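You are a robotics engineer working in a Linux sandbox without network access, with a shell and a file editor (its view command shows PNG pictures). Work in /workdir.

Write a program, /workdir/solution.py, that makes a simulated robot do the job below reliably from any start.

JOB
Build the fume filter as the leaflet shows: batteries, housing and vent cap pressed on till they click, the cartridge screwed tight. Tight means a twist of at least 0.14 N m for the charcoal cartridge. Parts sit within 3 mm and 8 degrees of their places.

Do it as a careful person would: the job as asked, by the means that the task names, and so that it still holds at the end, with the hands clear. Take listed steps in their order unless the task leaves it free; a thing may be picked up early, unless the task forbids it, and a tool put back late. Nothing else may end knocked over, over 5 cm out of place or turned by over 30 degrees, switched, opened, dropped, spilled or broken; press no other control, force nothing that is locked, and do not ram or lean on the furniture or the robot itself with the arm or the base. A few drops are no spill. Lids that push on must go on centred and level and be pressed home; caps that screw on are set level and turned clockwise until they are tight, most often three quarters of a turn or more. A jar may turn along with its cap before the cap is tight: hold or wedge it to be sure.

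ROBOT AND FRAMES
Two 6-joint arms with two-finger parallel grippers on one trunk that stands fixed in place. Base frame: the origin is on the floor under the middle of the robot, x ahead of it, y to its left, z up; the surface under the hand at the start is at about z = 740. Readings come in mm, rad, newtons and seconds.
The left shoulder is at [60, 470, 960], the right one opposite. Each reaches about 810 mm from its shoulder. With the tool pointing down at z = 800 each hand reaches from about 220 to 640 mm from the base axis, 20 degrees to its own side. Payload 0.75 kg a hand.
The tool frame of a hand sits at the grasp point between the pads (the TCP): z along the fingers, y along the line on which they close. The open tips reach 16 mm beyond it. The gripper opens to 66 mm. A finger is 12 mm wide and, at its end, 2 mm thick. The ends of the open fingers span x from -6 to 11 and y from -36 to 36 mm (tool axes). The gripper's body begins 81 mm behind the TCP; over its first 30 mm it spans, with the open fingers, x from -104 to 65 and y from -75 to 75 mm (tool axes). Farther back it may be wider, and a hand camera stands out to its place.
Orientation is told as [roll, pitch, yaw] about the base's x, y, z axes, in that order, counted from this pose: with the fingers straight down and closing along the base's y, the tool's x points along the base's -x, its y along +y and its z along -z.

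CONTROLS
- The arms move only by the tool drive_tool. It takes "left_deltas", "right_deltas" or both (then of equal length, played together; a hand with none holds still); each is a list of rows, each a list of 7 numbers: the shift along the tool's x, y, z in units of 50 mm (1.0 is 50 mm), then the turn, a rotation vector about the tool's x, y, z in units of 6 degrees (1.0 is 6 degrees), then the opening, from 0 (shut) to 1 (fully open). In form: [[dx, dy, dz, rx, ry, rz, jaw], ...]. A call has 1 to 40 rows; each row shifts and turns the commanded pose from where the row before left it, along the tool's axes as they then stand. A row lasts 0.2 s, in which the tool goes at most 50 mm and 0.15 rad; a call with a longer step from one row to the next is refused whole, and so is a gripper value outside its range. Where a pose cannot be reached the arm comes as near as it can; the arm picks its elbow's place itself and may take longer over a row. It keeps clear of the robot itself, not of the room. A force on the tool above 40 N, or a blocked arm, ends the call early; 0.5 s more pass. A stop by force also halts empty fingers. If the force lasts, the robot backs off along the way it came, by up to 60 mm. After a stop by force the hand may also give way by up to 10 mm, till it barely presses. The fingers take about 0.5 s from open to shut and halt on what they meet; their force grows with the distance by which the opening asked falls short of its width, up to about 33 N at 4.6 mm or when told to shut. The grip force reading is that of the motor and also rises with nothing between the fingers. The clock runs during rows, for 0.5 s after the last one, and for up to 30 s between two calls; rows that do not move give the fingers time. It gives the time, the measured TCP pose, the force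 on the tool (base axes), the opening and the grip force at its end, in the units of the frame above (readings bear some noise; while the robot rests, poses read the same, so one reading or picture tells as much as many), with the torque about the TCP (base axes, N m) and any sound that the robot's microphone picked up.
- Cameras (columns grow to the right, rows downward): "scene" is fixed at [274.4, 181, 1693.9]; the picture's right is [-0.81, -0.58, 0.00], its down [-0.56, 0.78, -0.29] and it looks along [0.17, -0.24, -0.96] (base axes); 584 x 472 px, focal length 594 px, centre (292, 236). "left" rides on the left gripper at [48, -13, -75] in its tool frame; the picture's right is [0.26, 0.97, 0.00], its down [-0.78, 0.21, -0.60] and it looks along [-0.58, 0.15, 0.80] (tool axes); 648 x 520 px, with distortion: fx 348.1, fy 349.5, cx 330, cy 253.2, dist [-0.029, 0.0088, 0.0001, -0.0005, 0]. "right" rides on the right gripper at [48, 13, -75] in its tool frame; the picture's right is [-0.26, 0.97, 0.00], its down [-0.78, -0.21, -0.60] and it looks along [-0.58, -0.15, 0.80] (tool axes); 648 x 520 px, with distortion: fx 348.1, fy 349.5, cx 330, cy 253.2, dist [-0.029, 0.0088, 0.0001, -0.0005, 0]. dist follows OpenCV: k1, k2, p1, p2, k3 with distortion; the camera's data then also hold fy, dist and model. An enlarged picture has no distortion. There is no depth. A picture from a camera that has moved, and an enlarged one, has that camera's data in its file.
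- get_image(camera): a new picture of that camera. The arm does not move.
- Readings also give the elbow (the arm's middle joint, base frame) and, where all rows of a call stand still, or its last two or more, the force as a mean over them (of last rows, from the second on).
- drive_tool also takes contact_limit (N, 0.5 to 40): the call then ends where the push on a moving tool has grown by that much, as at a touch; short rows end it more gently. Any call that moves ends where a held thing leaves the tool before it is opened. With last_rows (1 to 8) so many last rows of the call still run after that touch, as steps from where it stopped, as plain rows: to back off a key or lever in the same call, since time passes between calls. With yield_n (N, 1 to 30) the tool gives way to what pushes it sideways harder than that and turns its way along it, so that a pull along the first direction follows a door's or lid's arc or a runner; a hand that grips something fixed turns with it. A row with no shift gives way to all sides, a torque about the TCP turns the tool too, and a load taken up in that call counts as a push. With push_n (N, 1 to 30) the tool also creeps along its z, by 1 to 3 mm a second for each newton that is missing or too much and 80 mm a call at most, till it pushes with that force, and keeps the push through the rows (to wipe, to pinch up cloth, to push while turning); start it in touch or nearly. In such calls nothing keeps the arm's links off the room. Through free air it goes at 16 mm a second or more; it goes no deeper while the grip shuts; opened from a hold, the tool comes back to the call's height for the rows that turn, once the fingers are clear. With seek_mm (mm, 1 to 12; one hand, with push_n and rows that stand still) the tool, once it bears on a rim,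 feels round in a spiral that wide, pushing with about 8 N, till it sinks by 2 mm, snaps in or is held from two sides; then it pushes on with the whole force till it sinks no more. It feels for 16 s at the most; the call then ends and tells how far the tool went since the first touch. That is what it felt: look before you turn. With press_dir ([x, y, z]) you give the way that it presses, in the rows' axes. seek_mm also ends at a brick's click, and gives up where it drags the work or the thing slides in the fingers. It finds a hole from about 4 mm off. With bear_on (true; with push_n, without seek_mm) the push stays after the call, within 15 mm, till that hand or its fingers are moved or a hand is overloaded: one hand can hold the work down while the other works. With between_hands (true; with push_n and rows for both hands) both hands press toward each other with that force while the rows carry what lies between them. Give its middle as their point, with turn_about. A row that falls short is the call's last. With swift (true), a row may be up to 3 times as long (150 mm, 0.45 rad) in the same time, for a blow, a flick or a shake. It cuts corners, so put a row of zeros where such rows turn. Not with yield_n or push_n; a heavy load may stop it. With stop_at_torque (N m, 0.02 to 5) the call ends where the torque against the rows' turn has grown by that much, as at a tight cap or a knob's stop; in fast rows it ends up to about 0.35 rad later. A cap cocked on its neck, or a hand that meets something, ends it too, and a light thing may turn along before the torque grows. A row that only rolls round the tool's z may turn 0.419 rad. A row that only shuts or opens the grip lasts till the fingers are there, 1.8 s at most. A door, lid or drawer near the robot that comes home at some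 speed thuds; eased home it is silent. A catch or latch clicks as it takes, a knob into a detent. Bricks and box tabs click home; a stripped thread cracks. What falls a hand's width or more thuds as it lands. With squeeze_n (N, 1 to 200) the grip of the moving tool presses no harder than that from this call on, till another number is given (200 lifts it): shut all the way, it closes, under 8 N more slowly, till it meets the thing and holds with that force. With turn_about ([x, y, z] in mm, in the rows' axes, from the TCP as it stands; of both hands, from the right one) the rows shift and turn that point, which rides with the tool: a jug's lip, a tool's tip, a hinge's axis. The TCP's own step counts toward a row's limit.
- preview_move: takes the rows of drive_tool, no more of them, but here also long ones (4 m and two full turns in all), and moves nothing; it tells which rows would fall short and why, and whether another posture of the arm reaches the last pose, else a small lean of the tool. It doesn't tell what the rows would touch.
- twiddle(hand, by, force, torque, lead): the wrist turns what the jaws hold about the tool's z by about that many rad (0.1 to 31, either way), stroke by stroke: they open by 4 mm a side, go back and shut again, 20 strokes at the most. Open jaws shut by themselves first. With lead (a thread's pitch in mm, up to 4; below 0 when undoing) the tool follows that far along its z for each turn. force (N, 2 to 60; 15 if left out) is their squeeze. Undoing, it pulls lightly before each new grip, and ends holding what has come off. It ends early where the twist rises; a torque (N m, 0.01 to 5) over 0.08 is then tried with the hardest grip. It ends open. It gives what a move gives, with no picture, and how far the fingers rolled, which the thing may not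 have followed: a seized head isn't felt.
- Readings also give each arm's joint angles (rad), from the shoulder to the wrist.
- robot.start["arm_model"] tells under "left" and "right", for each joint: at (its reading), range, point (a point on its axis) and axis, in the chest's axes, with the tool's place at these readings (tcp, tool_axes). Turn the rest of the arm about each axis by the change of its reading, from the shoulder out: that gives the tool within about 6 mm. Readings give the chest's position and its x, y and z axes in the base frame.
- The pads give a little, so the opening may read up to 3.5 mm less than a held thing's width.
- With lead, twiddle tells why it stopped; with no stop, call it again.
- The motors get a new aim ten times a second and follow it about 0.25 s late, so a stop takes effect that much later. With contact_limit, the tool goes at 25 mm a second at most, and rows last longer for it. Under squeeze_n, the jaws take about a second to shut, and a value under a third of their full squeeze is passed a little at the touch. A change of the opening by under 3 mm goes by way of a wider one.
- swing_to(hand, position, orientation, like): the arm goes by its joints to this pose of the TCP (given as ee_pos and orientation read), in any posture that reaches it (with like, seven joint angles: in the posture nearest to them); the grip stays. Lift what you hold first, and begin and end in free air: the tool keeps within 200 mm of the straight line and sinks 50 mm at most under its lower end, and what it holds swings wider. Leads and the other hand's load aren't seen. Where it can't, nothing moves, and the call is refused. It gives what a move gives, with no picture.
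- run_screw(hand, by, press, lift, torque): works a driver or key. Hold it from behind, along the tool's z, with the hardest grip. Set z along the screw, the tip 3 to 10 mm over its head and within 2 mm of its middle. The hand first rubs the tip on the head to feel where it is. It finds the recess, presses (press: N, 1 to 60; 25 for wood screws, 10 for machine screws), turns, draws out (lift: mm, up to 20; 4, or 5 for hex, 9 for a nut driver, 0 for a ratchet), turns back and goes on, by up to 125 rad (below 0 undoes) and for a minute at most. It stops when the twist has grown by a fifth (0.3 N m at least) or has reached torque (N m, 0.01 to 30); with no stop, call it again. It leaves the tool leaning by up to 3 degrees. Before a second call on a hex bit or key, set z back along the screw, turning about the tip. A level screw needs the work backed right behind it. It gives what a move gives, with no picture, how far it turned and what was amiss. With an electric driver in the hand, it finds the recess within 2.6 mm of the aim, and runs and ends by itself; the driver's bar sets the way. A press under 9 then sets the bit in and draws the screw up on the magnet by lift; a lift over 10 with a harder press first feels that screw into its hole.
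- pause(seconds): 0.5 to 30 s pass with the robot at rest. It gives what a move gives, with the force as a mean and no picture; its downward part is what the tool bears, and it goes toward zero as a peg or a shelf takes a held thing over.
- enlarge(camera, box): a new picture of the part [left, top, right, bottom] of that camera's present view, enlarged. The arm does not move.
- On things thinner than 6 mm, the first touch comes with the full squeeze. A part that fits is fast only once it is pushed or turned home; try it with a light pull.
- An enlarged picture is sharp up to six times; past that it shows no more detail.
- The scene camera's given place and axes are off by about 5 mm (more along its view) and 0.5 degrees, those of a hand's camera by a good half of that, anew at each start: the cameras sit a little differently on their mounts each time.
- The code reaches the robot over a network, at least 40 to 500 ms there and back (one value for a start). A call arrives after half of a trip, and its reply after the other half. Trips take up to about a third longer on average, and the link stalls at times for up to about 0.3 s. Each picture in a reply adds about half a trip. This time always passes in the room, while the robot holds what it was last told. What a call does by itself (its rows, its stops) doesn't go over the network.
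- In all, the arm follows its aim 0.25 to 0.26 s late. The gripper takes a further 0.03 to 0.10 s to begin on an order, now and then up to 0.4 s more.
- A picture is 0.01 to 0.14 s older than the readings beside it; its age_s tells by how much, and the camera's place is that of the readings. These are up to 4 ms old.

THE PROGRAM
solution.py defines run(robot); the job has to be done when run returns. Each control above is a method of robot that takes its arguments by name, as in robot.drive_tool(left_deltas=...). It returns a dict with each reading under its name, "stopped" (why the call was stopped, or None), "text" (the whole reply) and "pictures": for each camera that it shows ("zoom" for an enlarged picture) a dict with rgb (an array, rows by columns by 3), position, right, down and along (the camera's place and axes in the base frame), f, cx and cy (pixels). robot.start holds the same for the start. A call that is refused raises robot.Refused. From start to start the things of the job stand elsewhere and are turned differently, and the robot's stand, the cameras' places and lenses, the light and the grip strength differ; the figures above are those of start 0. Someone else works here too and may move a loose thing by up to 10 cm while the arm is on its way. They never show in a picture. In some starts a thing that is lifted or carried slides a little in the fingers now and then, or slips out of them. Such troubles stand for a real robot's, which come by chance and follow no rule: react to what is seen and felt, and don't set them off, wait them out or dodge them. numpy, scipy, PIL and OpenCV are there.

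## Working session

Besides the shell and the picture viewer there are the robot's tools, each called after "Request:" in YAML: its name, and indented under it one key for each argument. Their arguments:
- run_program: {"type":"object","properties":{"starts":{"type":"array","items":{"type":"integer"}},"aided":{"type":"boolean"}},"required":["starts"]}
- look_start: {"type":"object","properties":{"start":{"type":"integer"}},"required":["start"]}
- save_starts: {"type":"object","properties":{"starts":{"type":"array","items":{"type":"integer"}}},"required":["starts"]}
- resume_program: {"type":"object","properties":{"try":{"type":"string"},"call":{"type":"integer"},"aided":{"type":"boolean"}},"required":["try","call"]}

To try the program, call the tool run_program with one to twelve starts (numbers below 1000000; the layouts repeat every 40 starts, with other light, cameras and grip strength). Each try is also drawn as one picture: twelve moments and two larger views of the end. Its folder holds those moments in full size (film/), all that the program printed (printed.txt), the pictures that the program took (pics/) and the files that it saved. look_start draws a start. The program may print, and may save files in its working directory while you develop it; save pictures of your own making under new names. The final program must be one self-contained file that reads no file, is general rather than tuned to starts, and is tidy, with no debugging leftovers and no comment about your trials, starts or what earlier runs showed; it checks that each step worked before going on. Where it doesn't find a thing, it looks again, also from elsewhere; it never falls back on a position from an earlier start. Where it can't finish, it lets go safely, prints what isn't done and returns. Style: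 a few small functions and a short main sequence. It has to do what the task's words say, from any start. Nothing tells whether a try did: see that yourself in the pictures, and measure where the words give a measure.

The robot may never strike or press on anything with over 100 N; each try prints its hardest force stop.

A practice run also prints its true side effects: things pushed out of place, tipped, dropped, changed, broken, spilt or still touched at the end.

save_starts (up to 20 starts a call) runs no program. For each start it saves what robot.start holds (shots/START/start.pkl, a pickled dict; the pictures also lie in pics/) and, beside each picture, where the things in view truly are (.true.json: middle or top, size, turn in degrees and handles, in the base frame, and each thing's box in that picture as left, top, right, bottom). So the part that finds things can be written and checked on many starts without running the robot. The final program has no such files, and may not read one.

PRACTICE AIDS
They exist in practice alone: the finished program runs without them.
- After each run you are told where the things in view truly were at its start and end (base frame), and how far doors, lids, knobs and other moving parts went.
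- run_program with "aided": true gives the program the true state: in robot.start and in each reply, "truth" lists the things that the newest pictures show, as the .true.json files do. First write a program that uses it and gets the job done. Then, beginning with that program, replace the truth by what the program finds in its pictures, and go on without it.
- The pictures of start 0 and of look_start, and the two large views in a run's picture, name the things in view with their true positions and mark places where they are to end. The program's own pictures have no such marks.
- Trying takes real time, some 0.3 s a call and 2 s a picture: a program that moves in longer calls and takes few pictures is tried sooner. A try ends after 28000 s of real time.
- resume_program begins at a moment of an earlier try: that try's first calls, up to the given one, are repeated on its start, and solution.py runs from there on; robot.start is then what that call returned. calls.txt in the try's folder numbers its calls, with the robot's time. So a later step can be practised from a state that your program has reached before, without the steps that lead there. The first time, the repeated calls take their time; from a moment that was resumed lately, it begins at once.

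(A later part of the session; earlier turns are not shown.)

```bash
cd /workdir && cat build.sh && wc -l src/* && cat src/a_geom.py src/b_parts.py
```

```text
#!/bin/bash
# build.sh dev|final [extra files]
cd /workdir; m=$1; shift
F="src/a_geom.py src/b_parts.py src/c_see.py src/d_kin.py src/e_arm.py src/f_plan.py $(ls src/g_*.py src/h_*.py 2>/dev/null)"
if [ $m = final ]; then cat $F | grep -v '#D$' > solution.py; elif [ $m = lib ]; then cat $F src/y_debug.py > lib.py; else cat $F src/y_debug.py "$@" > solution.py; fi
  160 src/a_geom.py
   41 src/b_parts.py
  135 src/c_see.py
   43 src/d_kin.py
  138 src/e_arm.py
  193 src/f_plan.py
  211 src/h_job.py
   52 src/y_debug.py
  973 total
"""Builds the fume filter: fan, batteries, housing, cartridge, dust filter and vent cap.

The scene camera maps the parts. Every grasp and every placement is then steered by the hand's
camera, which fits the outlines of known shapes. Lengths are in mm; poses are 4 x 4 matrices.
"""
import functools
import itertools
from typing import NamedTuple

import cv2
import numpy as np
from scipy.spatial import ConvexHull
from scipy.spatial.transform import Rotation

TABLE = 740.0
BENCH = np.array([(240, 680), (-310, 340)])  # the span in x and y where the parts are looked for
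TIGHT = 0.14  # N m
HANDS = ("left", "right")
DOWN = np.diag([-1.0, 1.0, -1.0])
deg = np.radians


class Trouble(Exception):
    """A step did not go as it should."""


# ---------------------------------------------------------------- poses

def pose(place=(0, 0, 0), axes=np.eye(3)):
    T = np.eye(4)
    T[:3, :3], T[:3, 3] = axes, place
    return T


def turn(vector):
    return Rotation.from_rotvec(vector).as_matrix()


def turn_of(axes):
    return Rotation.from_matrix(axes[:3, :3]).as_rotvec()


def shift(x=0, y=0, z=0):
    return pose((x, y, z))


def spin(angle):
    return pose(axes=turn((0, 0, angle)))


def flat(x, y, yaw, z=TABLE):
    return shift(x, y, z) @ spin(yaw)


def inv(T):
    return pose(-T[:3, :3].T @ T[:3, 3], T[:3, :3].T)


def apply(T, points):
    return np.asarray(points) @ T[:3, :3].T + T[:3, 3]


def twist(T):
    return np.r_[T[:3, 3], turn_of(T)]


def untwist(v):
    return pose(v[:3], turn(v[3:]))


def yaw_of(T):
    return np.arctan2(T[1, 0] - T[0, 1], T[0, 0] + T[1, 1])


def tilt_of(T):
    return np.arccos(np.clip(T[2, 2], -1, 1))


def wrap(angle, period=2 * np.pi):
    return (angle + period / 2) % period - period / 2


def norm(v):
    return np.linalg.norm(v, axis=-1)


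def between(A, B, share):
    return pose(A[:3, 3] + share * (B[:3, 3] - A[:3, 3]), A[:3, :3] @ turn(share * turn_of(inv(A) @ B)))


# ---------------------------------------------------------------- shapes

# What a piece has more of than its surroundings, as weights on log red, green and blue.
DARK, LIGHT = (-0.33, -0.33, -0.33), (0.6, 0.4, 0.0)
GREEN, BLUE, WARM, GOLD = (-0.9, 1.4, -0.5), (-1.0, 0.0, 1.0), (0.8, 0.0, -0.8), (0.9, -0.2, -0.5)
PALE, COOL, GREY, PLAIN = (0.6, -0.2, 0.3), (-0.7, -0.4, 0.4), (1.0, 0.1, -0.85), (0.0, 0.0, 0.0)


class Piece:
    """A convex piece of a thing. Its outline is looked for by its tint; a solid one hides others."""

    def __init__(self, points, tint=PLAIN, solid=True):
        self.points, self.tint, self.solid = np.asarray(points, float), np.array(tint), solid
        hull = ConvexHull(self.points)
        self.planes = np.unique(hull.equations.round(5), axis=0)
        face = np.repeat(np.arange(len(hull.simplices)), 3)
        other = hull.neighbors.ravel()
        ends = np.stack([np.roll(hull.simplices, k, 1).ravel() for k in (1, 2)], 1)
        self.ends = ends[face < other]
        self.faces = hull.equations[face[face < other]], hull.equations[other[face < other]]

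    def outline(self, eye, spacing):
        """Points along the outline as seen from the eye, each with the way that is outward."""
        front = [f[:, :3] @ eye + f[:, 3] > 0 for f in self.faces]
        ends = self.ends[front[0] != front[1]]
        a, b = self.points[ends[:, 0]], self.points[ends[:, 1]]
        run = np.r_[0, np.cumsum(norm(b - a))]
        at = np.arange(spacing / 2, run[-1], spacing)
        k = np.searchsorted(run, at) - 1
        share = (at - run[k]) / (run[k + 1] - run[k])
        points = a[k] + share[:, None] * (b - a)[k]
        out = np.cross(points - eye, (b - a)[k])
        out *= (np.sign(np.sum(out * (points - self.points.mean(0)), 1)) / norm(out))[:, None]
        return points, out, (b - a)[k] / norm(b - a)[k, None], (ends[k], share)

    def hides(self, eye, points, margin):
        start = self.planes[:, :3] @ eye + self.planes[:, 3] - margin
        rate = (points - eye) @ self.planes[:, :3].T
        t = -start / np.where(np.abs(rate) < 1e-9, 1e-9, rate)
        enter = np.where(rate <= -1e-9, t, 0).max(1).clip(0)
        return enter < np.where(rate > -1e-9, t, 1).min(1).clip(None, 1)


def oblong(sx, sy, z, corner=0.0):
    arcs = [(0.0,)] * 4 if not corner else [deg(90 * k + np.array([0, 22.5, 45, 67.5, 90])) for k in range(4)]
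    return [(i * (sx / 2 - corner) + corner * np.cos(a), j * (sy / 2 - corner) + corner * np.sin(a), z)
            for (i, j), arc in zip(((1, 1), (-1, 1), (-1, -1), (1, -1)), arcs) for a in arc]


def ring(radius, z):
    return [(radius * np.cos(a), radius * np.sin(a), z) for a in deg(np.arange(0, 360, 10))]


def block(sx, sy, z0, z1, tint=PLAIN, at=np.eye(4), bevel=0.0, corner=0.0):
    points = oblong(sx, sy, z0, corner) + oblong(sx, sy, z1 - bevel, corner)
    if bevel:
        points += oblong(sx - 2 * bevel, sy - 2 * bevel, z1, corner)
    return Piece(apply(at, points), tint)


def drum(radius, z0, z1, tint=PLAIN, bevel=0.0):
    return Piece(ring(radius, z0) + ring(radius, z1 - bevel) + (ring(radius - bevel, z1) if bevel else []), tint)


def patch(sx, sy, tint, at):
    return Piece(apply(at, oblong(sx, sy, 0) + oblong(sx, sy, 0.05)), tint, solid=False)


def disc(radius, z, tint):
    return Piece(ring(radius, z) + ring(radius, z + 0.05), tint, solid=False)


# ---------------------------------------------------------------- the parts, each with its origin under its middle

def chassis_shape():
    pieces = [block(152, 68, 0, 9.5), patch(151, 67.2, GREY, shift(z=9.7))]
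    for end in (spin(0), spin(np.pi)):
        pieces += [patch(30, 38, GREEN, end @ shift(45, 0, 10.1)),
                   block(6.8, 21.8, 10, 17, GOLD, end @ shift(45), bevel=1.3),
                   block(3.9, 49.1, 10, 20.7, DARK, end @ shift(64.7), bevel=1.6)]
    return pieces + [block(2.85, 29.7, 10, 15.8, DARK, spin(k * np.pi / 2) @ shift(22), bevel=1) for k in range(4)]


def housing_shape():
    upright = pose(axes=turn((np.pi / 2, 0, 0)))
    grille = [patch(n, 1.95, DARK, shift(0, 4 * k, 39)) for k, n in zip(range(-2, 3), (18, 24, 25, 24, 18))]
    vents = [patch(1.95, 15, DARK, spin(a) @ shift(6 * k, -28, 15) @ upright) for k in range(-5, 6) for a in (0, np.pi)]
    return [block(140, 56, 0, 30.2, LIGHT), drum(16, 30, 38.9, bevel=1.2)] + grille + vents


def cap_shape():
    return [drum(25, 0, 25, WARM)] + [patch(13, 2, DARK, spin(k * np.pi / 8) @ shift(14.5, 0, 25)) for k in range(16)]


def finger_shape(opening):
    tip = [(x, y, 16.0) for x in (-1.42, 8.92) for y in (0.06, 0.66)]
    root = [(x, y, -30.0) for x in (-17.56, 17.61) for y in (4.44, 22.49)]
    knuckle = [(x, y, z) for x, z in ((-17.6, -29), (21, -27), (33, -44), (34, -80), (-36, -80)) for y in (4.4, 36)]
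    return [Piece((np.array(points) + (0, opening / 2, 0)) * (1, side, 1), tint)
            for points, tint in ((tip + root, DARK), (knuckle, PLAIN)) for side in (1, -1)]


SHAPES = {
    "chassis": chassis_shape(),
    "fan": [block(40, 40, 1.5, 20, DARK, corner=3.3), disc(18.6, 20, (-1, 0, 0.3)), disc(8.4, 20, (0, 0.4, 0.6))],
    "battery": [block(26, 40, 0, 21.8, GREEN, bevel=0.65, corner=3.3), patch(22, 12, PALE, shift(z=21.8))],
    "housing": housing_shape(),
    "cartridge": [drum(25, 0, 50, DARK, 0.8), drum(21.2, 50, 56.5, DARK, 1), disc(25.05, 11.6, WARM), disc(25.05, 38.5, COOL)],
    "dust filter": [drum(17, 17.8, 20, BLUE, 0.5), drum(16.7, 3, 17.8), drum(17, 1, 3, BLUE)],
    "vent cap": cap_shape(),
}
```

```bash
cd /workdir && cat src/c_see.py src/d_kin.py
```

```text
# ---------------------------------------------------------------- fitting outlines to a picture

class View:
    """A picture with its lens and the pose that was given for its camera."""

    def __init__(self, picture):
        self.rgb = np.asarray(picture["rgb"], np.float32)
        self.focal = np.array([picture["f"], picture.get("fy", picture["f"])])
        self.centre = np.array([picture["cx"], picture["cy"]])
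        self.bend = picture["dist"][:2] if "dist" in picture else (0, 0)
        axes = np.array([picture[k] for k in ("right", "down", "along")]).T
        self.pose = pose(picture["position"], Rotation.from_matrix(axes).as_matrix())
        self.size = np.array(self.rgb.shape[1::-1])
        self.smooth = cv2.GaussianBlur(self.rgb, (0, 0), 0.7)

    def project(self, points):
        xy = points[..., :2] / np.maximum(points[..., 2:], 1.0)
        r2 = np.minimum(np.sum(xy ** 2, -1, keepdims=True), 2.5)
        return xy * (1 + self.bend[0] * r2 + self.bend[1] * r2 ** 2) * self.focal + self.centre - 0.5

    def shows(self, pixels, border=4):
        return np.all((pixels > border) & (pixels < self.size - 1 - border), -1)

    def ground(self, pixel, z):
        ray = self.pose[:3, :3] @ np.r_[(np.asarray(pixel) + 0.5 - self.centre) / self.focal, 1]
        return self.pose[:3, 3] + ray * (z - self.pose[2, 3]) / ray[2]

    def sample(self, image, pixels):
        pixels = pixels.astype(np.float32)
        return cv2.remap(image, pixels[..., 0], pixels[..., 1], cv2.INTER_LINEAR, borderMode=cv2.BORDER_REPLICATE)


class Outline:
    """The parts of a thing's outlines that a view shows when the thing is at T in the camera's frame."""

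    def __init__(self, view, pieces, T, blockers=(), gap=4.0):
        eye = inv(T)[:3, 3]
        spacing = gap * max(norm(eye), 40) / view.focal[0]
        drawn = [p for p in pieces if p.tint.any()]
        found = [p.outline(eye, spacing) for p in drawn]
        points, out, along = (np.vstack([f[k] for f in found]) for k in range(3))
        which = np.concatenate([np.full(len(f[0]), k) for k, f in enumerate(found)])
        seen = apply(T, points)
        keep = view.shows(view.project(seen)) & (seen[:, 2] > 5)
        for piece in pieces:
            if piece.solid:
                keep[keep] = ~piece.hides(eye, points[keep], -0.15)
        for others, U, margin in blockers:
            local = apply(inv(U), seen)
            for piece in others:
                if piece.solid:
                    keep[keep] = ~piece.hides(inv(U)[:3, 3], local[keep], margin)
        self.points, self.which = points[keep], which[keep]
        self.tints = np.array([p.tint for p in drawn], np.float32)[self.which]
        self.pixels = view.project(seen[keep])
        tangent = view.project(apply(T, self.points + 0.05 * along[keep])) - self.pixels
        outward = view.project(apply(T, self.points + 0.05 * out[keep])) - self.pixels
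        normal = tangent[:, ::-1] * (1, -1)
        self.normals = normal * (np.sign(np.sum(normal * outward, 1)) / (norm(normal) + 1e-12))[:, None]
        self.debug = drawn, np.vstack([f[3][0] for f in found])[keep], np.concatenate([f[3][1] for f in found])[keep]


def edges(view, outline, reach):
    """For each outline point: offsets along its normal at which there are edges, and how well each fits its tint."""
    steps = np.arange(-reach - 2.5, reach + 2.6, 0.5)
    line = outline.pixels[:, None] + steps[:, None] * outline.normals[:, None]
    side = (outline.normals[:, ::-1] * (1, -1))[:, None]
    colour = sum(view.sample(view.smooth, line + k * side) for k in (-1, 0, 1)) / 3
    slope = norm(colour[:, 2:] - colour[:, :-2])
    before, here, after = slope[:, 3:-5], slope[:, 4:-4], slope[:, 5:-3]
    level = np.einsum("nsc,nc->ns", np.log(colour + 15), outline.tints)
    contrast = level[:, 2:-8] - level[:, 8:-2]
    peak = (here > before) & (here >= after) & (here > 1.5) & (contrast > 0.04)
    offsets = steps[5:-5] + 0.25 * (before - after) / np.minimum(before - 2 * here + after, -1e-6)
    return np.where(peak, offsets, 0), np.where(peak, np.minimum(contrast / 0.2, 1), 0)


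def match(view, outline, reach):
    """The offset of the likeliest edge at each outline point, and its weight."""
    offsets, quality = edges(view, outline, reach)
    best = np.argmax(quality * np.exp(-(offsets / reach) ** 2), 1)[:, None]
    return np.take_along_axis(offsets, best, 1)[:, 0], np.take_along_axis(quality, best, 1)[:, 0]


def leverage(view, outline, T):
    """How far each outline point moves along its normal when the thing shifts or turns in its own frame."""
    moved = [view.project(apply(T @ untwist(v), outline.points)) for v in np.eye(6) * 1e-3]
    return np.stack([np.sum((m - outline.pixels) * outline.normals, 1) for m in moved], 1) * 1e3


def support(view, outline):
    """The share of the outline that lies on fitting edges."""
    if len(outline.points) < 12:
        return 0.0
    offsets, quality = match(view, outline, 2.0)
    return float(np.mean(np.sqrt(quality) * (np.abs(offsets) < 1.3)))


def refine(view, pieces, T, prior, spread, blockers=(), reaches=(10, 7, 5, 3, 2, 2)):
    """Move a thing from T onto the edges; `spread` tells how far it may lie from `prior`, in its own axes."""
    stiff = np.diag(1 / np.asarray(spread, float) ** 2) if np.ndim(spread) == 1 else np.linalg.inv(spread)
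    for reach in reaches:
        outline = Outline(view, pieces, T, blockers)
        if len(outline.points) < 12:
            return T, 0.0
        offsets, quality = match(view, outline, reach)
        J, step, away = leverage(view, outline, T), np.zeros(6), twist(inv(prior) @ T)
        for scale in reach * np.array([1.0, 0.6, 0.4, 0.3]):
            w = quality / (1 + ((offsets - J @ step) / scale) ** 2) ** 2 / (1 + reach / 2) ** 2
            step = np.linalg.solve(J.T @ (J * w[:, None]) + stiff, J.T @ (w * offsets) - stiff @ away)
        T = T @ untwist(step)
    return T, support(view, Outline(view, pieces, T, blockers))


def slide(view, pieces, T, reach, blockers=(), count=1):
    """Poses like T, slid across the picture by up to `reach` pixels to where the outline fits best."""
    outline = Outline(view, pieces, T, blockers, gap=7.0)
    if len(outline.points) < 8:
        return []
    level = cv2.GaussianBlur(np.log(view.rgb + 15), (0, 0), 2.5)
    slopes = np.dstack([cv2.Sobel(level, cv2.CV_32F, *k) / 8 for k in ((1, 0), (0, 1))])
    slopes = np.pad(slopes, ((reach, reach), (reach, reach), (0, 0)))
    weights = -np.hstack([outline.tints * outline.normals[:, k:k + 1] for k in (0, 1)]).astype(np.float32)
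    score = 0
    for (u, v), w in zip(np.rint(outline.pixels).astype(int), weights):
        score = score + np.clip(slopes[v:v + 2 * reach + 1:2, u:u + 2 * reach + 1:2] @ w, -0.01, 0.035)
    middle, found = apply(T, outline.points.mean(0)), []
    for _ in range(count):
        v, u = np.unravel_index(np.argmax(score), score.shape)
        moved = middle + np.r_[(2 * np.array([u, v]) - reach) / view.focal * middle[2], 0]
        found.append((score[v, u] / len(weights), shift(*(moved - middle)) @ T))
        score[max(v - 4, 0):v + 5, max(u - 4, 0):u + 5] = -np.inf
    return found


# ---------------------------------------------------------------- the arm's geometry

UPPER, OFFSET, FORE, HAND = 300.0, 59.5, 300.0, 199.7
LOW = np.array([-3.054, -1.815, 0.035, -3.054, -1.832, -3.054])
HIGH = np.array([3.054, 1.221, 3.106, 3.054, 2.199, 3.054])


class Chain:
    """An arm's six joints: azimuth, shoulder, elbow, forearm roll, wrist pitch and wrist roll."""

    def __init__(self, shoulder, sense):
        self.shoulder, self.sense = np.asarray(shoulder, float), sense

    def frames(self, q):
        T, frames = pose(self.shoulder), []
        links = [(0, 0, 0), (0, 0, 0), (OFFSET, 0, UPPER), (0, 0, FORE), (0, 0, 0), (0, 0, 0)]
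        for k, (angle, link) in enumerate(zip(q, links)):
            axis = np.array((0, 1, 0) if k in (1, 2, 4) else (0, 0, self.sense))
            T = T @ pose(link, turn(angle * axis))
            frames.append((T[:3, 3], T[:3, :3] @ axis))
        return frames, T @ shift(z=HAND)

    def tool(self, q):
        return self.frames(q)[1]

    def jacobian(self, q):
        frames, T = self.frames(q)
        return np.array([np.r_[np.cross(axis, T[:3, 3] - point), axis] for point, axis in frames]).T

    def joints(self, T):
        """Joint angles for a tool pose, elbow up; the elbow's is negative where the pose is too far."""
        x, y, z = T[:3, 3] - HAND * T[:3, 2] - self.shoulder
        azimuth, span, upper = np.arctan2(y, x), np.sqrt(x * x + y * y + z * z), np.hypot(UPPER, OFFSET)
        bend = np.arccos(np.clip((span ** 2 - upper ** 2 - FORE ** 2) / (2 * upper * FORE), -1, 1))
        lift = np.arctan2(np.hypot(x, y), z) - np.arctan2(FORE * np.sin(bend), upper + FORE * np.cos(bend))
        skew = np.arctan2(OFFSET, UPPER)
        (ca, cp), (sa, sp) = np.cos([azimuth, lift + bend]), np.sin([azimuth, lift + bend])
        W = np.array([[ca * cp, sa * cp, -sp], [-sa, ca, 0], [ca * sp, sa * sp, cp]]) @ T[:3, :3]
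        rolls = self.sense * np.array([azimuth, np.arctan2(W[1, 2], W[0, 2]), np.arctan2(W[2, 1], -W[2, 0])])
        elbow = bend + skew if span < upper + FORE else -1.0
        return np.array([rolls[0], lift - skew, elbow, rolls[1], np.arccos(np.clip(W[2, 2], -1, 1)), rolls[2]])
```

```bash
cd /workdir && cat src/e_arm.py
```

```text
# ---------------------------------------------------------------- moving an arm

STICTION = np.array([2.0, 20.0, 7.5, 3.5, 3.5, 2.0]) * 1e-3
SAG = np.array([0.0, -11.0, 2.0, 0.0, -1.0, 0.0]) * 1e-3
STIFFNESS = np.array([300.0, 310.0, 310.0, 120.0, 120.0, 120.0]) * 1e3
ROW_UNITS = np.r_[[50.0] * 3, [deg(6)] * 3]
OPEN, WRIST = 66.0, 2.8


class Arm:
    """One arm. Its methods speak of where the tool truly is, as its camera last measured against the readings."""

    def __init__(self, robot, hand):
        self.robot, self.hand = robot, hand
        shoulder = np.add(robot.start["arm_model"][hand]["point"][1], robot.start["chest position"])
        self.chain = Chain(shoulder, -1 if hand == "left" else 1)
        self.slack_place, self.slack_axes, self.sag = np.zeros(3), np.eye(3), SAG.copy()
        self.jaw, self.sounds = OPEN, ""
        self.take(robot.start)
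        self.aim, self.led = self.read, self.chain.joints(self.read)
        self.mount = inv(self.read) @ View(robot.start["pictures"][hand]).pose
        self.home = self.out_of_sight(robot.start["pictures"]["scene"]["position"])

    def out_of_sight(self, eye):
        """A resting pose in which the arm hides nothing of the bench from a camera."""
        rays = np.array([np.linspace((x, y, TABLE), eye, 30) for x in np.linspace(*BENCH[0], 5) for y in np.linspace(*BENCH[1], 8)])

        def room(T):
            frames = self.chain.frames(self.chain.joints(T))[0]
            limb = np.vstack([np.linspace(frames[2][0], frames[4][0], 6), np.linspace(frames[4][0], T[:3, 3], 4)])
            return min(norm(rays[:, :, None] - limb).min(), 110)

        return max((flat(*self.chain.shoulder[:2], -self.chain.sense * deg(a), 950) @ pose((210, 0, 0), DOWN)
                    for a in (0, 30, 60, 90)), key=room)

    def take(self, reply):
        axes = Rotation.from_euler("xyz", reply[self.hand + "_orientation"]).as_matrix() @ DOWN
        self.read, self.reply = pose(reply[self.hand + "_ee_pos"], axes), reply
        self.width = reply[self.hand + "_gripper_width"]
        self.sounds += "".join(line for line in reply["text"].splitlines() if line.startswith("heard"))
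        DEBUG_reply(self)  #D

    @property
    def tool(self):
        return pose(self.read[:3, 3] + self.slack_place, self.slack_axes @ self.read[:3, :3])

    def fix(self, tool):
        self.slack_place, self.slack_axes = tool[:3, 3] - self.read[:3, 3], tool[:3, :3] @ self.read[:3, :3].T

    def joints(self, tool):
        return self.chain.joints(pose(tool[:3, 3] - self.slack_place, self.slack_axes.T @ tool[:3, :3]))

    def drive(self, aims, **options):
        """Send commanded poses, one a row. Returns whether all of them ran."""
        for first in range(0, len(aims), 40):
            part = [self.aim] + aims[first:first + 40]
            rows = [[*map(float, twist(inv(a) @ b) / ROW_UNITS), self.jaw / OPEN] for a, b in zip(part, part[1:])]
            self.take(self.robot.drive_tool(**{self.hand + "_deltas": rows}, **options))
            if self.reply["stopped"] or "out of reach" in self.reply["text"]:
                self.aim = self.read
                return False
            self.aim = part[-1]
        return True

    def command(self, angles, **options):
        """Command these joint angles one after the other, in as many rows as that takes."""
        poses = [self.aim]
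        for q in angles:
            start, end = poses[-1], self.chain.tool(np.clip(q, LOW, HIGH))
            count = int(np.max(norm(twist(inv(start) @ end).reshape(2, 3)) / (48, 0.145))) + 1
            poses += [between(start, end, (k + 1) / count) for k in range(count)]
        return self.drive(poses[1:], **options)

    def follow(self, path, relax=True):
        """Run through joint angles, each led by its joint's friction, and ease off at the end."""
        path = np.array([self.chain.joints(self.read), *path])
        if np.any(path[1:] < LOW) or np.any(path[1:] > HIGH):
            raise Trouble(f"the {self.hand} arm does not reach there")
        aims = list(path[1:] + self.sag + STICTION * np.tanh(np.diff(path, axis=0) / 1e-3))
        self.led = aims[-1]
        return self.command(aims + [self.led] * 2 + [path[-1] + self.sag] * relax)

    def pushing(self, force):
        """The angles to command so that the tool pushes straight down with this force, where the last path ended."""
        return self.led - force * self.chain.jacobian(self.chain.joints(self.read))[2] / STIFFNESS

    def push(self, forces):
        return self.command([self.pushing(force) for force in [*forces, forces[-1]]])

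    def line(self, goal, step=12.0):
        start = self.tool
        count = int(np.max(norm(twist(inv(start) @ goal).reshape(2, 3)) / (step, 0.1))) + 1
        return [self.joints(between(start, goal, (k + 1) / count)) for k in range(count)]

    def arc(self, goal):
        """A path by the joints on which the height changes evenly."""
        a, b = self.chain.joints(self.read), self.joints(goal)
        count = int(max(norm(goal[:3, 3] - self.tool[:3, 3]) / 32, norm(b - a) / 0.14)) + 2
        path = []
        for share in 0.5 - 0.5 * np.cos(np.linspace(0, np.pi, count + 3)[1:]):
            T = self.chain.tool(a + share * (b - a))
            T[2, 3] = max(T[2, 3], self.read[2, 3] + share * (goal[2, 3] - self.tool[2, 3]))
            q = self.chain.joints(T)
            path.append(q if q[2] > 0 else a + share * (b - a))
        return path

    def travel(self, path):
        """Follow a path through free air, and learn from the miss how the joints sag."""
        if not self.follow(path):
            raise Trouble(f"the {self.hand} arm fell short: {self.reply['stopped'] or 'out of reach'}")
        self.sag += 0.5 * np.clip(path[-1] - self.chain.joints(self.read), -0.008, 0.008)

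    def move(self, goal, step=12.0):
        self.travel(self.line(goal, step))

    def rest(self):
        self.follow([self.chain.joints(self.read)])

    def grip(self, opening):
        self.jaw = float(np.clip(opening, 0, OPEN))
        self.drive([self.aim] * 3)

    def view(self):
        return View(self.robot.get_image(camera=self.hand)["pictures"][self.hand])

    def fingers(self):
        return finger_shape(self.width), inv(self.mount), 1.5

    def calibrate(self, view):
        """Find how the camera sits on its mount, from the fingers in its picture."""
        given, tips = inv(self.mount), finger_shape(self.width)
        fits = [refine(view, tips, given @ shift(x, 0, z), given, [2.5] * 3 + [0.004] * 3, reaches=(30, 20, 12, 8, 5, 3, 2, 2))
                for x, z in ((0, 0), (3, 3), (-3, -3), (3, -3), (-3, 3))]
        T, score = max(fits, key=lambda fit: fit[1])
        self.mount = inv(T)
        return score
```

```bash
cd /workdir && cat src/f_plan.py
```

```text
# ---------------------------------------------------------------- the things on the table

class Grip(NamedTuple):
    yaw: float           # of the hand on the part
    width: float         # between the pads
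    tips: float          # how high on the part the fingertips end
    ledge: bool = False  # the tips rest on the part; such a grip serves only to move it about on the mat
    price: float = 0.0


class Kind(NamedTuple):
    size: tuple
    sides: int           # in how many turns it looks the same
    grips: tuple
    seats: tuple = ()    # where it goes, on the chassis
    entry: float = 0.0   # how far above its seat it rests when it has missed
    inside: float = 0.0  # and how far at the most when it has gone in
    press: float = 0.0   # the most newtons it may take to click


ROUND = 16
NECK = tuple(Grip(k * np.pi / 8, 32, 30, True, 1.5) for k in range(8))
KINDS = {
    "chassis": Kind((152, 68, 21), 2, (Grip(0, 47, 10, True), Grip(np.pi / 2, 47, 10, True))),
    "fan": Kind((40, 40, 20), 4, (Grip(0, 40, 9),), (shift(z=10),), 6, 2),
    "battery": Kind((26, 40, 22), 2, (Grip(0, 40, 8), Grip(np.pi / 2, 26, 8, price=1.5)),
                    (shift(45, 0, 10.5), shift(-45, 0, 10.5)), 6.5, 5.2, 27),
    "housing": Kind((140, 56, 40), 2, (Grip(0, 56, 10), *NECK), (shift(z=10.5),), 10, 6.5, 36),
    "cartridge": Kind((50, 50, 57), ROUND, (Grip(0, 50, 26),), (shift(z=42),), 9, 7),
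    "dust filter": Kind((34, 34, 20), ROUND, (Grip(0, 34, 11),), (shift(z=92),), 7, 3),
    "vent cap": Kind((50, 50, 25), ROUND, (Grip(0, 50, 9),), (shift(z=92),), 7, 5, 36),
}


class Thing:
    """A part, with the parts that have been mounted on it."""

    def __init__(self, name, at):
        self.name, self.kind, self.pose = name, KINDS[name], at
        self.pieces, self.grips, self.top = list(SHAPES[name]), self.kind.grips, self.kind.size[2]
        self.radius = max(norm(p.points[:, :2]).max() for p in self.pieces)

    def add(self, part, seat):
        self.pieces += [Piece(apply(seat, p.points), p.tint, p.solid) for p in part.pieces]
        self.top = max(self.top, seat[2, 3] + part.top)
        if part.name == "battery":
            self.grips = self.grips[:1]
        if part.name == "housing":
            self.grips = [grip._replace(tips=grip.tips + seat[2, 3]) for grip in part.grips]

    def gap(self, points, most=25.0):
        local = apply(inv(self.pose), points)
        local = local[(local[:, 2] < self.top + most) & (norm(local[:, :2]) < self.radius + most)]
        solid = [p.planes for p in self.pieces if p.solid and len(local)]
        return min([most] + [(local @ planes[:, :3].T + planes[:, 3]).max(1).min() for planes in solid])


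# ---------------------------------------------------------------- choosing a hand and a grasp

PADS = 10.0
NO_WAY, STOPOVER = 40.0, 3.0
LEANS = deg([0, 8, 16, 24, 32, 40, -10, -20, -30])


class Grasp(NamedTuple):
    cost: float
    arm: Arm = None
    grip: Grip = None
    hold: np.ndarray = None   # the part's pose in the tool's frame
    start: np.ndarray = None  # its pose where it is taken and where it is put, each in the turn that suits the arm
    end: np.ndarray = None


@functools.lru_cache(None)
def hand_points(opening):
    """Points all over the fingers and on the front of the gripper's body, in the tool's frame."""
    points = [(x, y, z) for x in np.linspace(-104, 65, 10) for y in np.linspace(-75, 75, 9) for z in (-81, -111)]
    for z in np.r_[16:-30:-6, -30:-81:-12]:
        low, high, thick = (np.interp(z, (-80, -30, 16), v) for v in ((-36, -18, -1.5), (34, 18, 9), (36, 23, 1)))
        points += [(x, side * (opening / 2 + y), z) for x in np.linspace(low, high, 4) for y in (0, thick) for side in (1, -1)]
    return np.array(points)


def holds(thing, seating):
    """The ways to hold a part: a price, the grip, and the part's pose in the tool's frame."""
    screwed = seating and thing.name == "cartridge"
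    for grip, lean in itertools.product(thing.grips, LEANS[:1] if screwed else LEANS):
        if not (seating and grip.ledge):
            height = grip.tips + (16 - PADS) * np.cos(lean) + 5.2 * abs(np.sin(lean))
            tool = spin(grip.yaw) @ pose((0, 0, height), turn((0, -lean, 0)) @ DOWN) @ shift(0 if screwed else -3.75, 0, -PADS)
            yield grip.price + (lean / 0.45) ** 2 + 0.5 * (lean < 0), grip, inv(tool)


def strain(arm, tool):
    """How awkward it is for the arm to have the tool here, and somewhat higher."""
    price = 0.0
    for q in (arm.joints(tool), arm.joints(shift(z=55) @ tool)):
        room = np.minimum(q - LOW, HIGH - q).min()
        if q[2] < 0.6 or room < 0.14 or q[4] < 0.3:
            return np.inf
        price += 5 * max(1.15 - q[2], 0) ** 2 + max(0.6 - room, 0) + 0.02 * q[5] ** 2
    return price if apply(tool, [(0, 0, -90), (0, 0, -HAND)])[:, 0].min() > 245 else np.inf


def crowding(tool, opening, wall, loose, base):
    """A price for the hand's coming near the loose things, the assembly or the leaflet that leans back from `wall`."""
    points = apply(tool, hand_points(opening))
    leaflet = np.min(wall + 0.65 * (points[:, 2] - TABLE) - points[:, 0])
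    least = min([leaflet, 4 * base.gap(points) + 4 if base else 25] + [thing.gap(points) for thing in loose])
    return np.inf if least < 3 else max(18 - least, 0) ** 2 / 50


def easiest(grasp, thing, place, loose, base=None, limit=NO_WAY):
    """Of the turns in which a part looks the same at a place (on the base, or else on the mat), the easiest, with its price."""
    turned = [place @ spin(2 * np.pi * k / thing.kind.sides) for k in range(thing.kind.sides)]
    opening, weight = (grasp.grip.width + 6, 1.5) if base else (min(grasp.grip.width + 20, OPEN), 1.0)
    wall = max(555.0, apply(place, thing.pieces[0].points)[:, 0].max() + 10)
    best = limit, None
    for price, k in sorted((weight * strain(grasp.arm, T @ inv(grasp.hold)), k) for k, T in enumerate(turned)):
        if price < best[0]:
            price += crowding(turned[k] @ inv(grasp.hold), opening, wall, loose, base)
            best = min(best, (price, turned[k]), key=lambda choice: choice[0])
    return best


def grasps_at(arms, thing, place, loose, base=None, seating=False):
    """All ways to hold a part at a place, the cheapest first."""
    found = []
    for (price, grip, hold), arm in itertools.product(holds(thing, seating), arms):
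        cost, start = easiest(Grasp(0, arm, grip, hold), thing, place, loose, base)
        if start is not None:
            found.append(Grasp(price + cost, arm, grip, hold, start))
    return sorted(found, key=lambda grasp: grasp.cost)


def best_to(grasps, thing, place, loose, base=None, limit=NO_WAY):
    """The best of these grasps to take a part on to a place; one without an arm if none stays under the limit."""
    best = Grasp(limit)
    for grasp in grasps:
        if grasp.cost < best.cost:
            cost, end = easiest(grasp, thing, place, loose, base, best.cost - grasp.cost)
            best = best if end is None else grasp._replace(cost=grasp.cost + cost, end=end)
    return best


def free_spots(thing, others):
    """Poses for a part in the middle of the mat where nothing is in its way, each with the room around it."""
    rim = np.array(oblong(*thing.kind.size[:2], 5))
    rim = np.vstack([rim + share * (np.roll(rim, 1, 0) - rim) for share in np.arange(0, 1, 0.125)] + [rim * (0.5, 0, 1)])
    turns = {2: 6, 4: 3, ROUND: 1}[thing.kind.sides]
    for x, y, k in itertools.product(range(290, 491, 25), range(-150, 151, 25), range(turns)):
        spot = flat(x, y, 2 * np.pi / thing.kind.sides * k / turns)
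        points = apply(spot, rim)
        room = min([45] + [other.gap(points, 45) for other in others])
        if room > 15 and points[:, 0].min() > 255:
            yield room, spot


def route(arms, thing, seat, loose, base):
    """The price of a part's whole way to its seat, the first grasp on it, and whether that one ends at the seat."""
    others = loose + [base]
    direct = best_to(grasps_at(arms, thing, thing.pose, others, seating=True), thing, seat, loose, base)
    best, least = (direct.cost, direct, True), direct.cost - STOPOVER
    if least > 0:
        outs = grasps_at(arms, thing, thing.pose, others)[:8]
        ins = grasps_at(arms, thing, seat, loose, base, True)[:6]
        for room, spot in free_spots(thing, others):
            rest = (45 - room) / 30 + best_to(ins, thing, spot, others, limit=least).cost
            first = best_to(outs, thing, spot, others, limit=2 * (least - rest))
            if first.arm:
                least = rest + first.cost / 2
                best = least + STOPOVER, first, False
    return best


def awkwardness(arms, base, names):
    """What the hardest of these parts' seats costs the arm that is best placed for it."""
    ways = [grasps_at(arms, Thing(name, None), base.pose @ seat, [], base, True) for name in names for seat in KINDS[name].seats]
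    return max(grasps[0].cost if grasps else NO_WAY for grasps in ways)


def better_place(arms, thing, others):
    """A grasp that takes a thing to a free spot within easy reach."""
    grasps, best, least = grasps_at(arms, thing, thing.pose, others)[:8], Grasp(NO_WAY), np.inf
    for room, spot in free_spots(thing, others):
        near, far = sorted(norm(spot[:2, 3] - arm.chain.shoulder[:2]) for arm in arms)
        remote = (max(near, 535) + 0.5 * far - room) / 8
        grasp = best_to(grasps, thing, spot, others, limit=min(least - remote, NO_WAY))
        if grasp.arm:
            best, least = grasp, remote + grasp.cost
    return best
```

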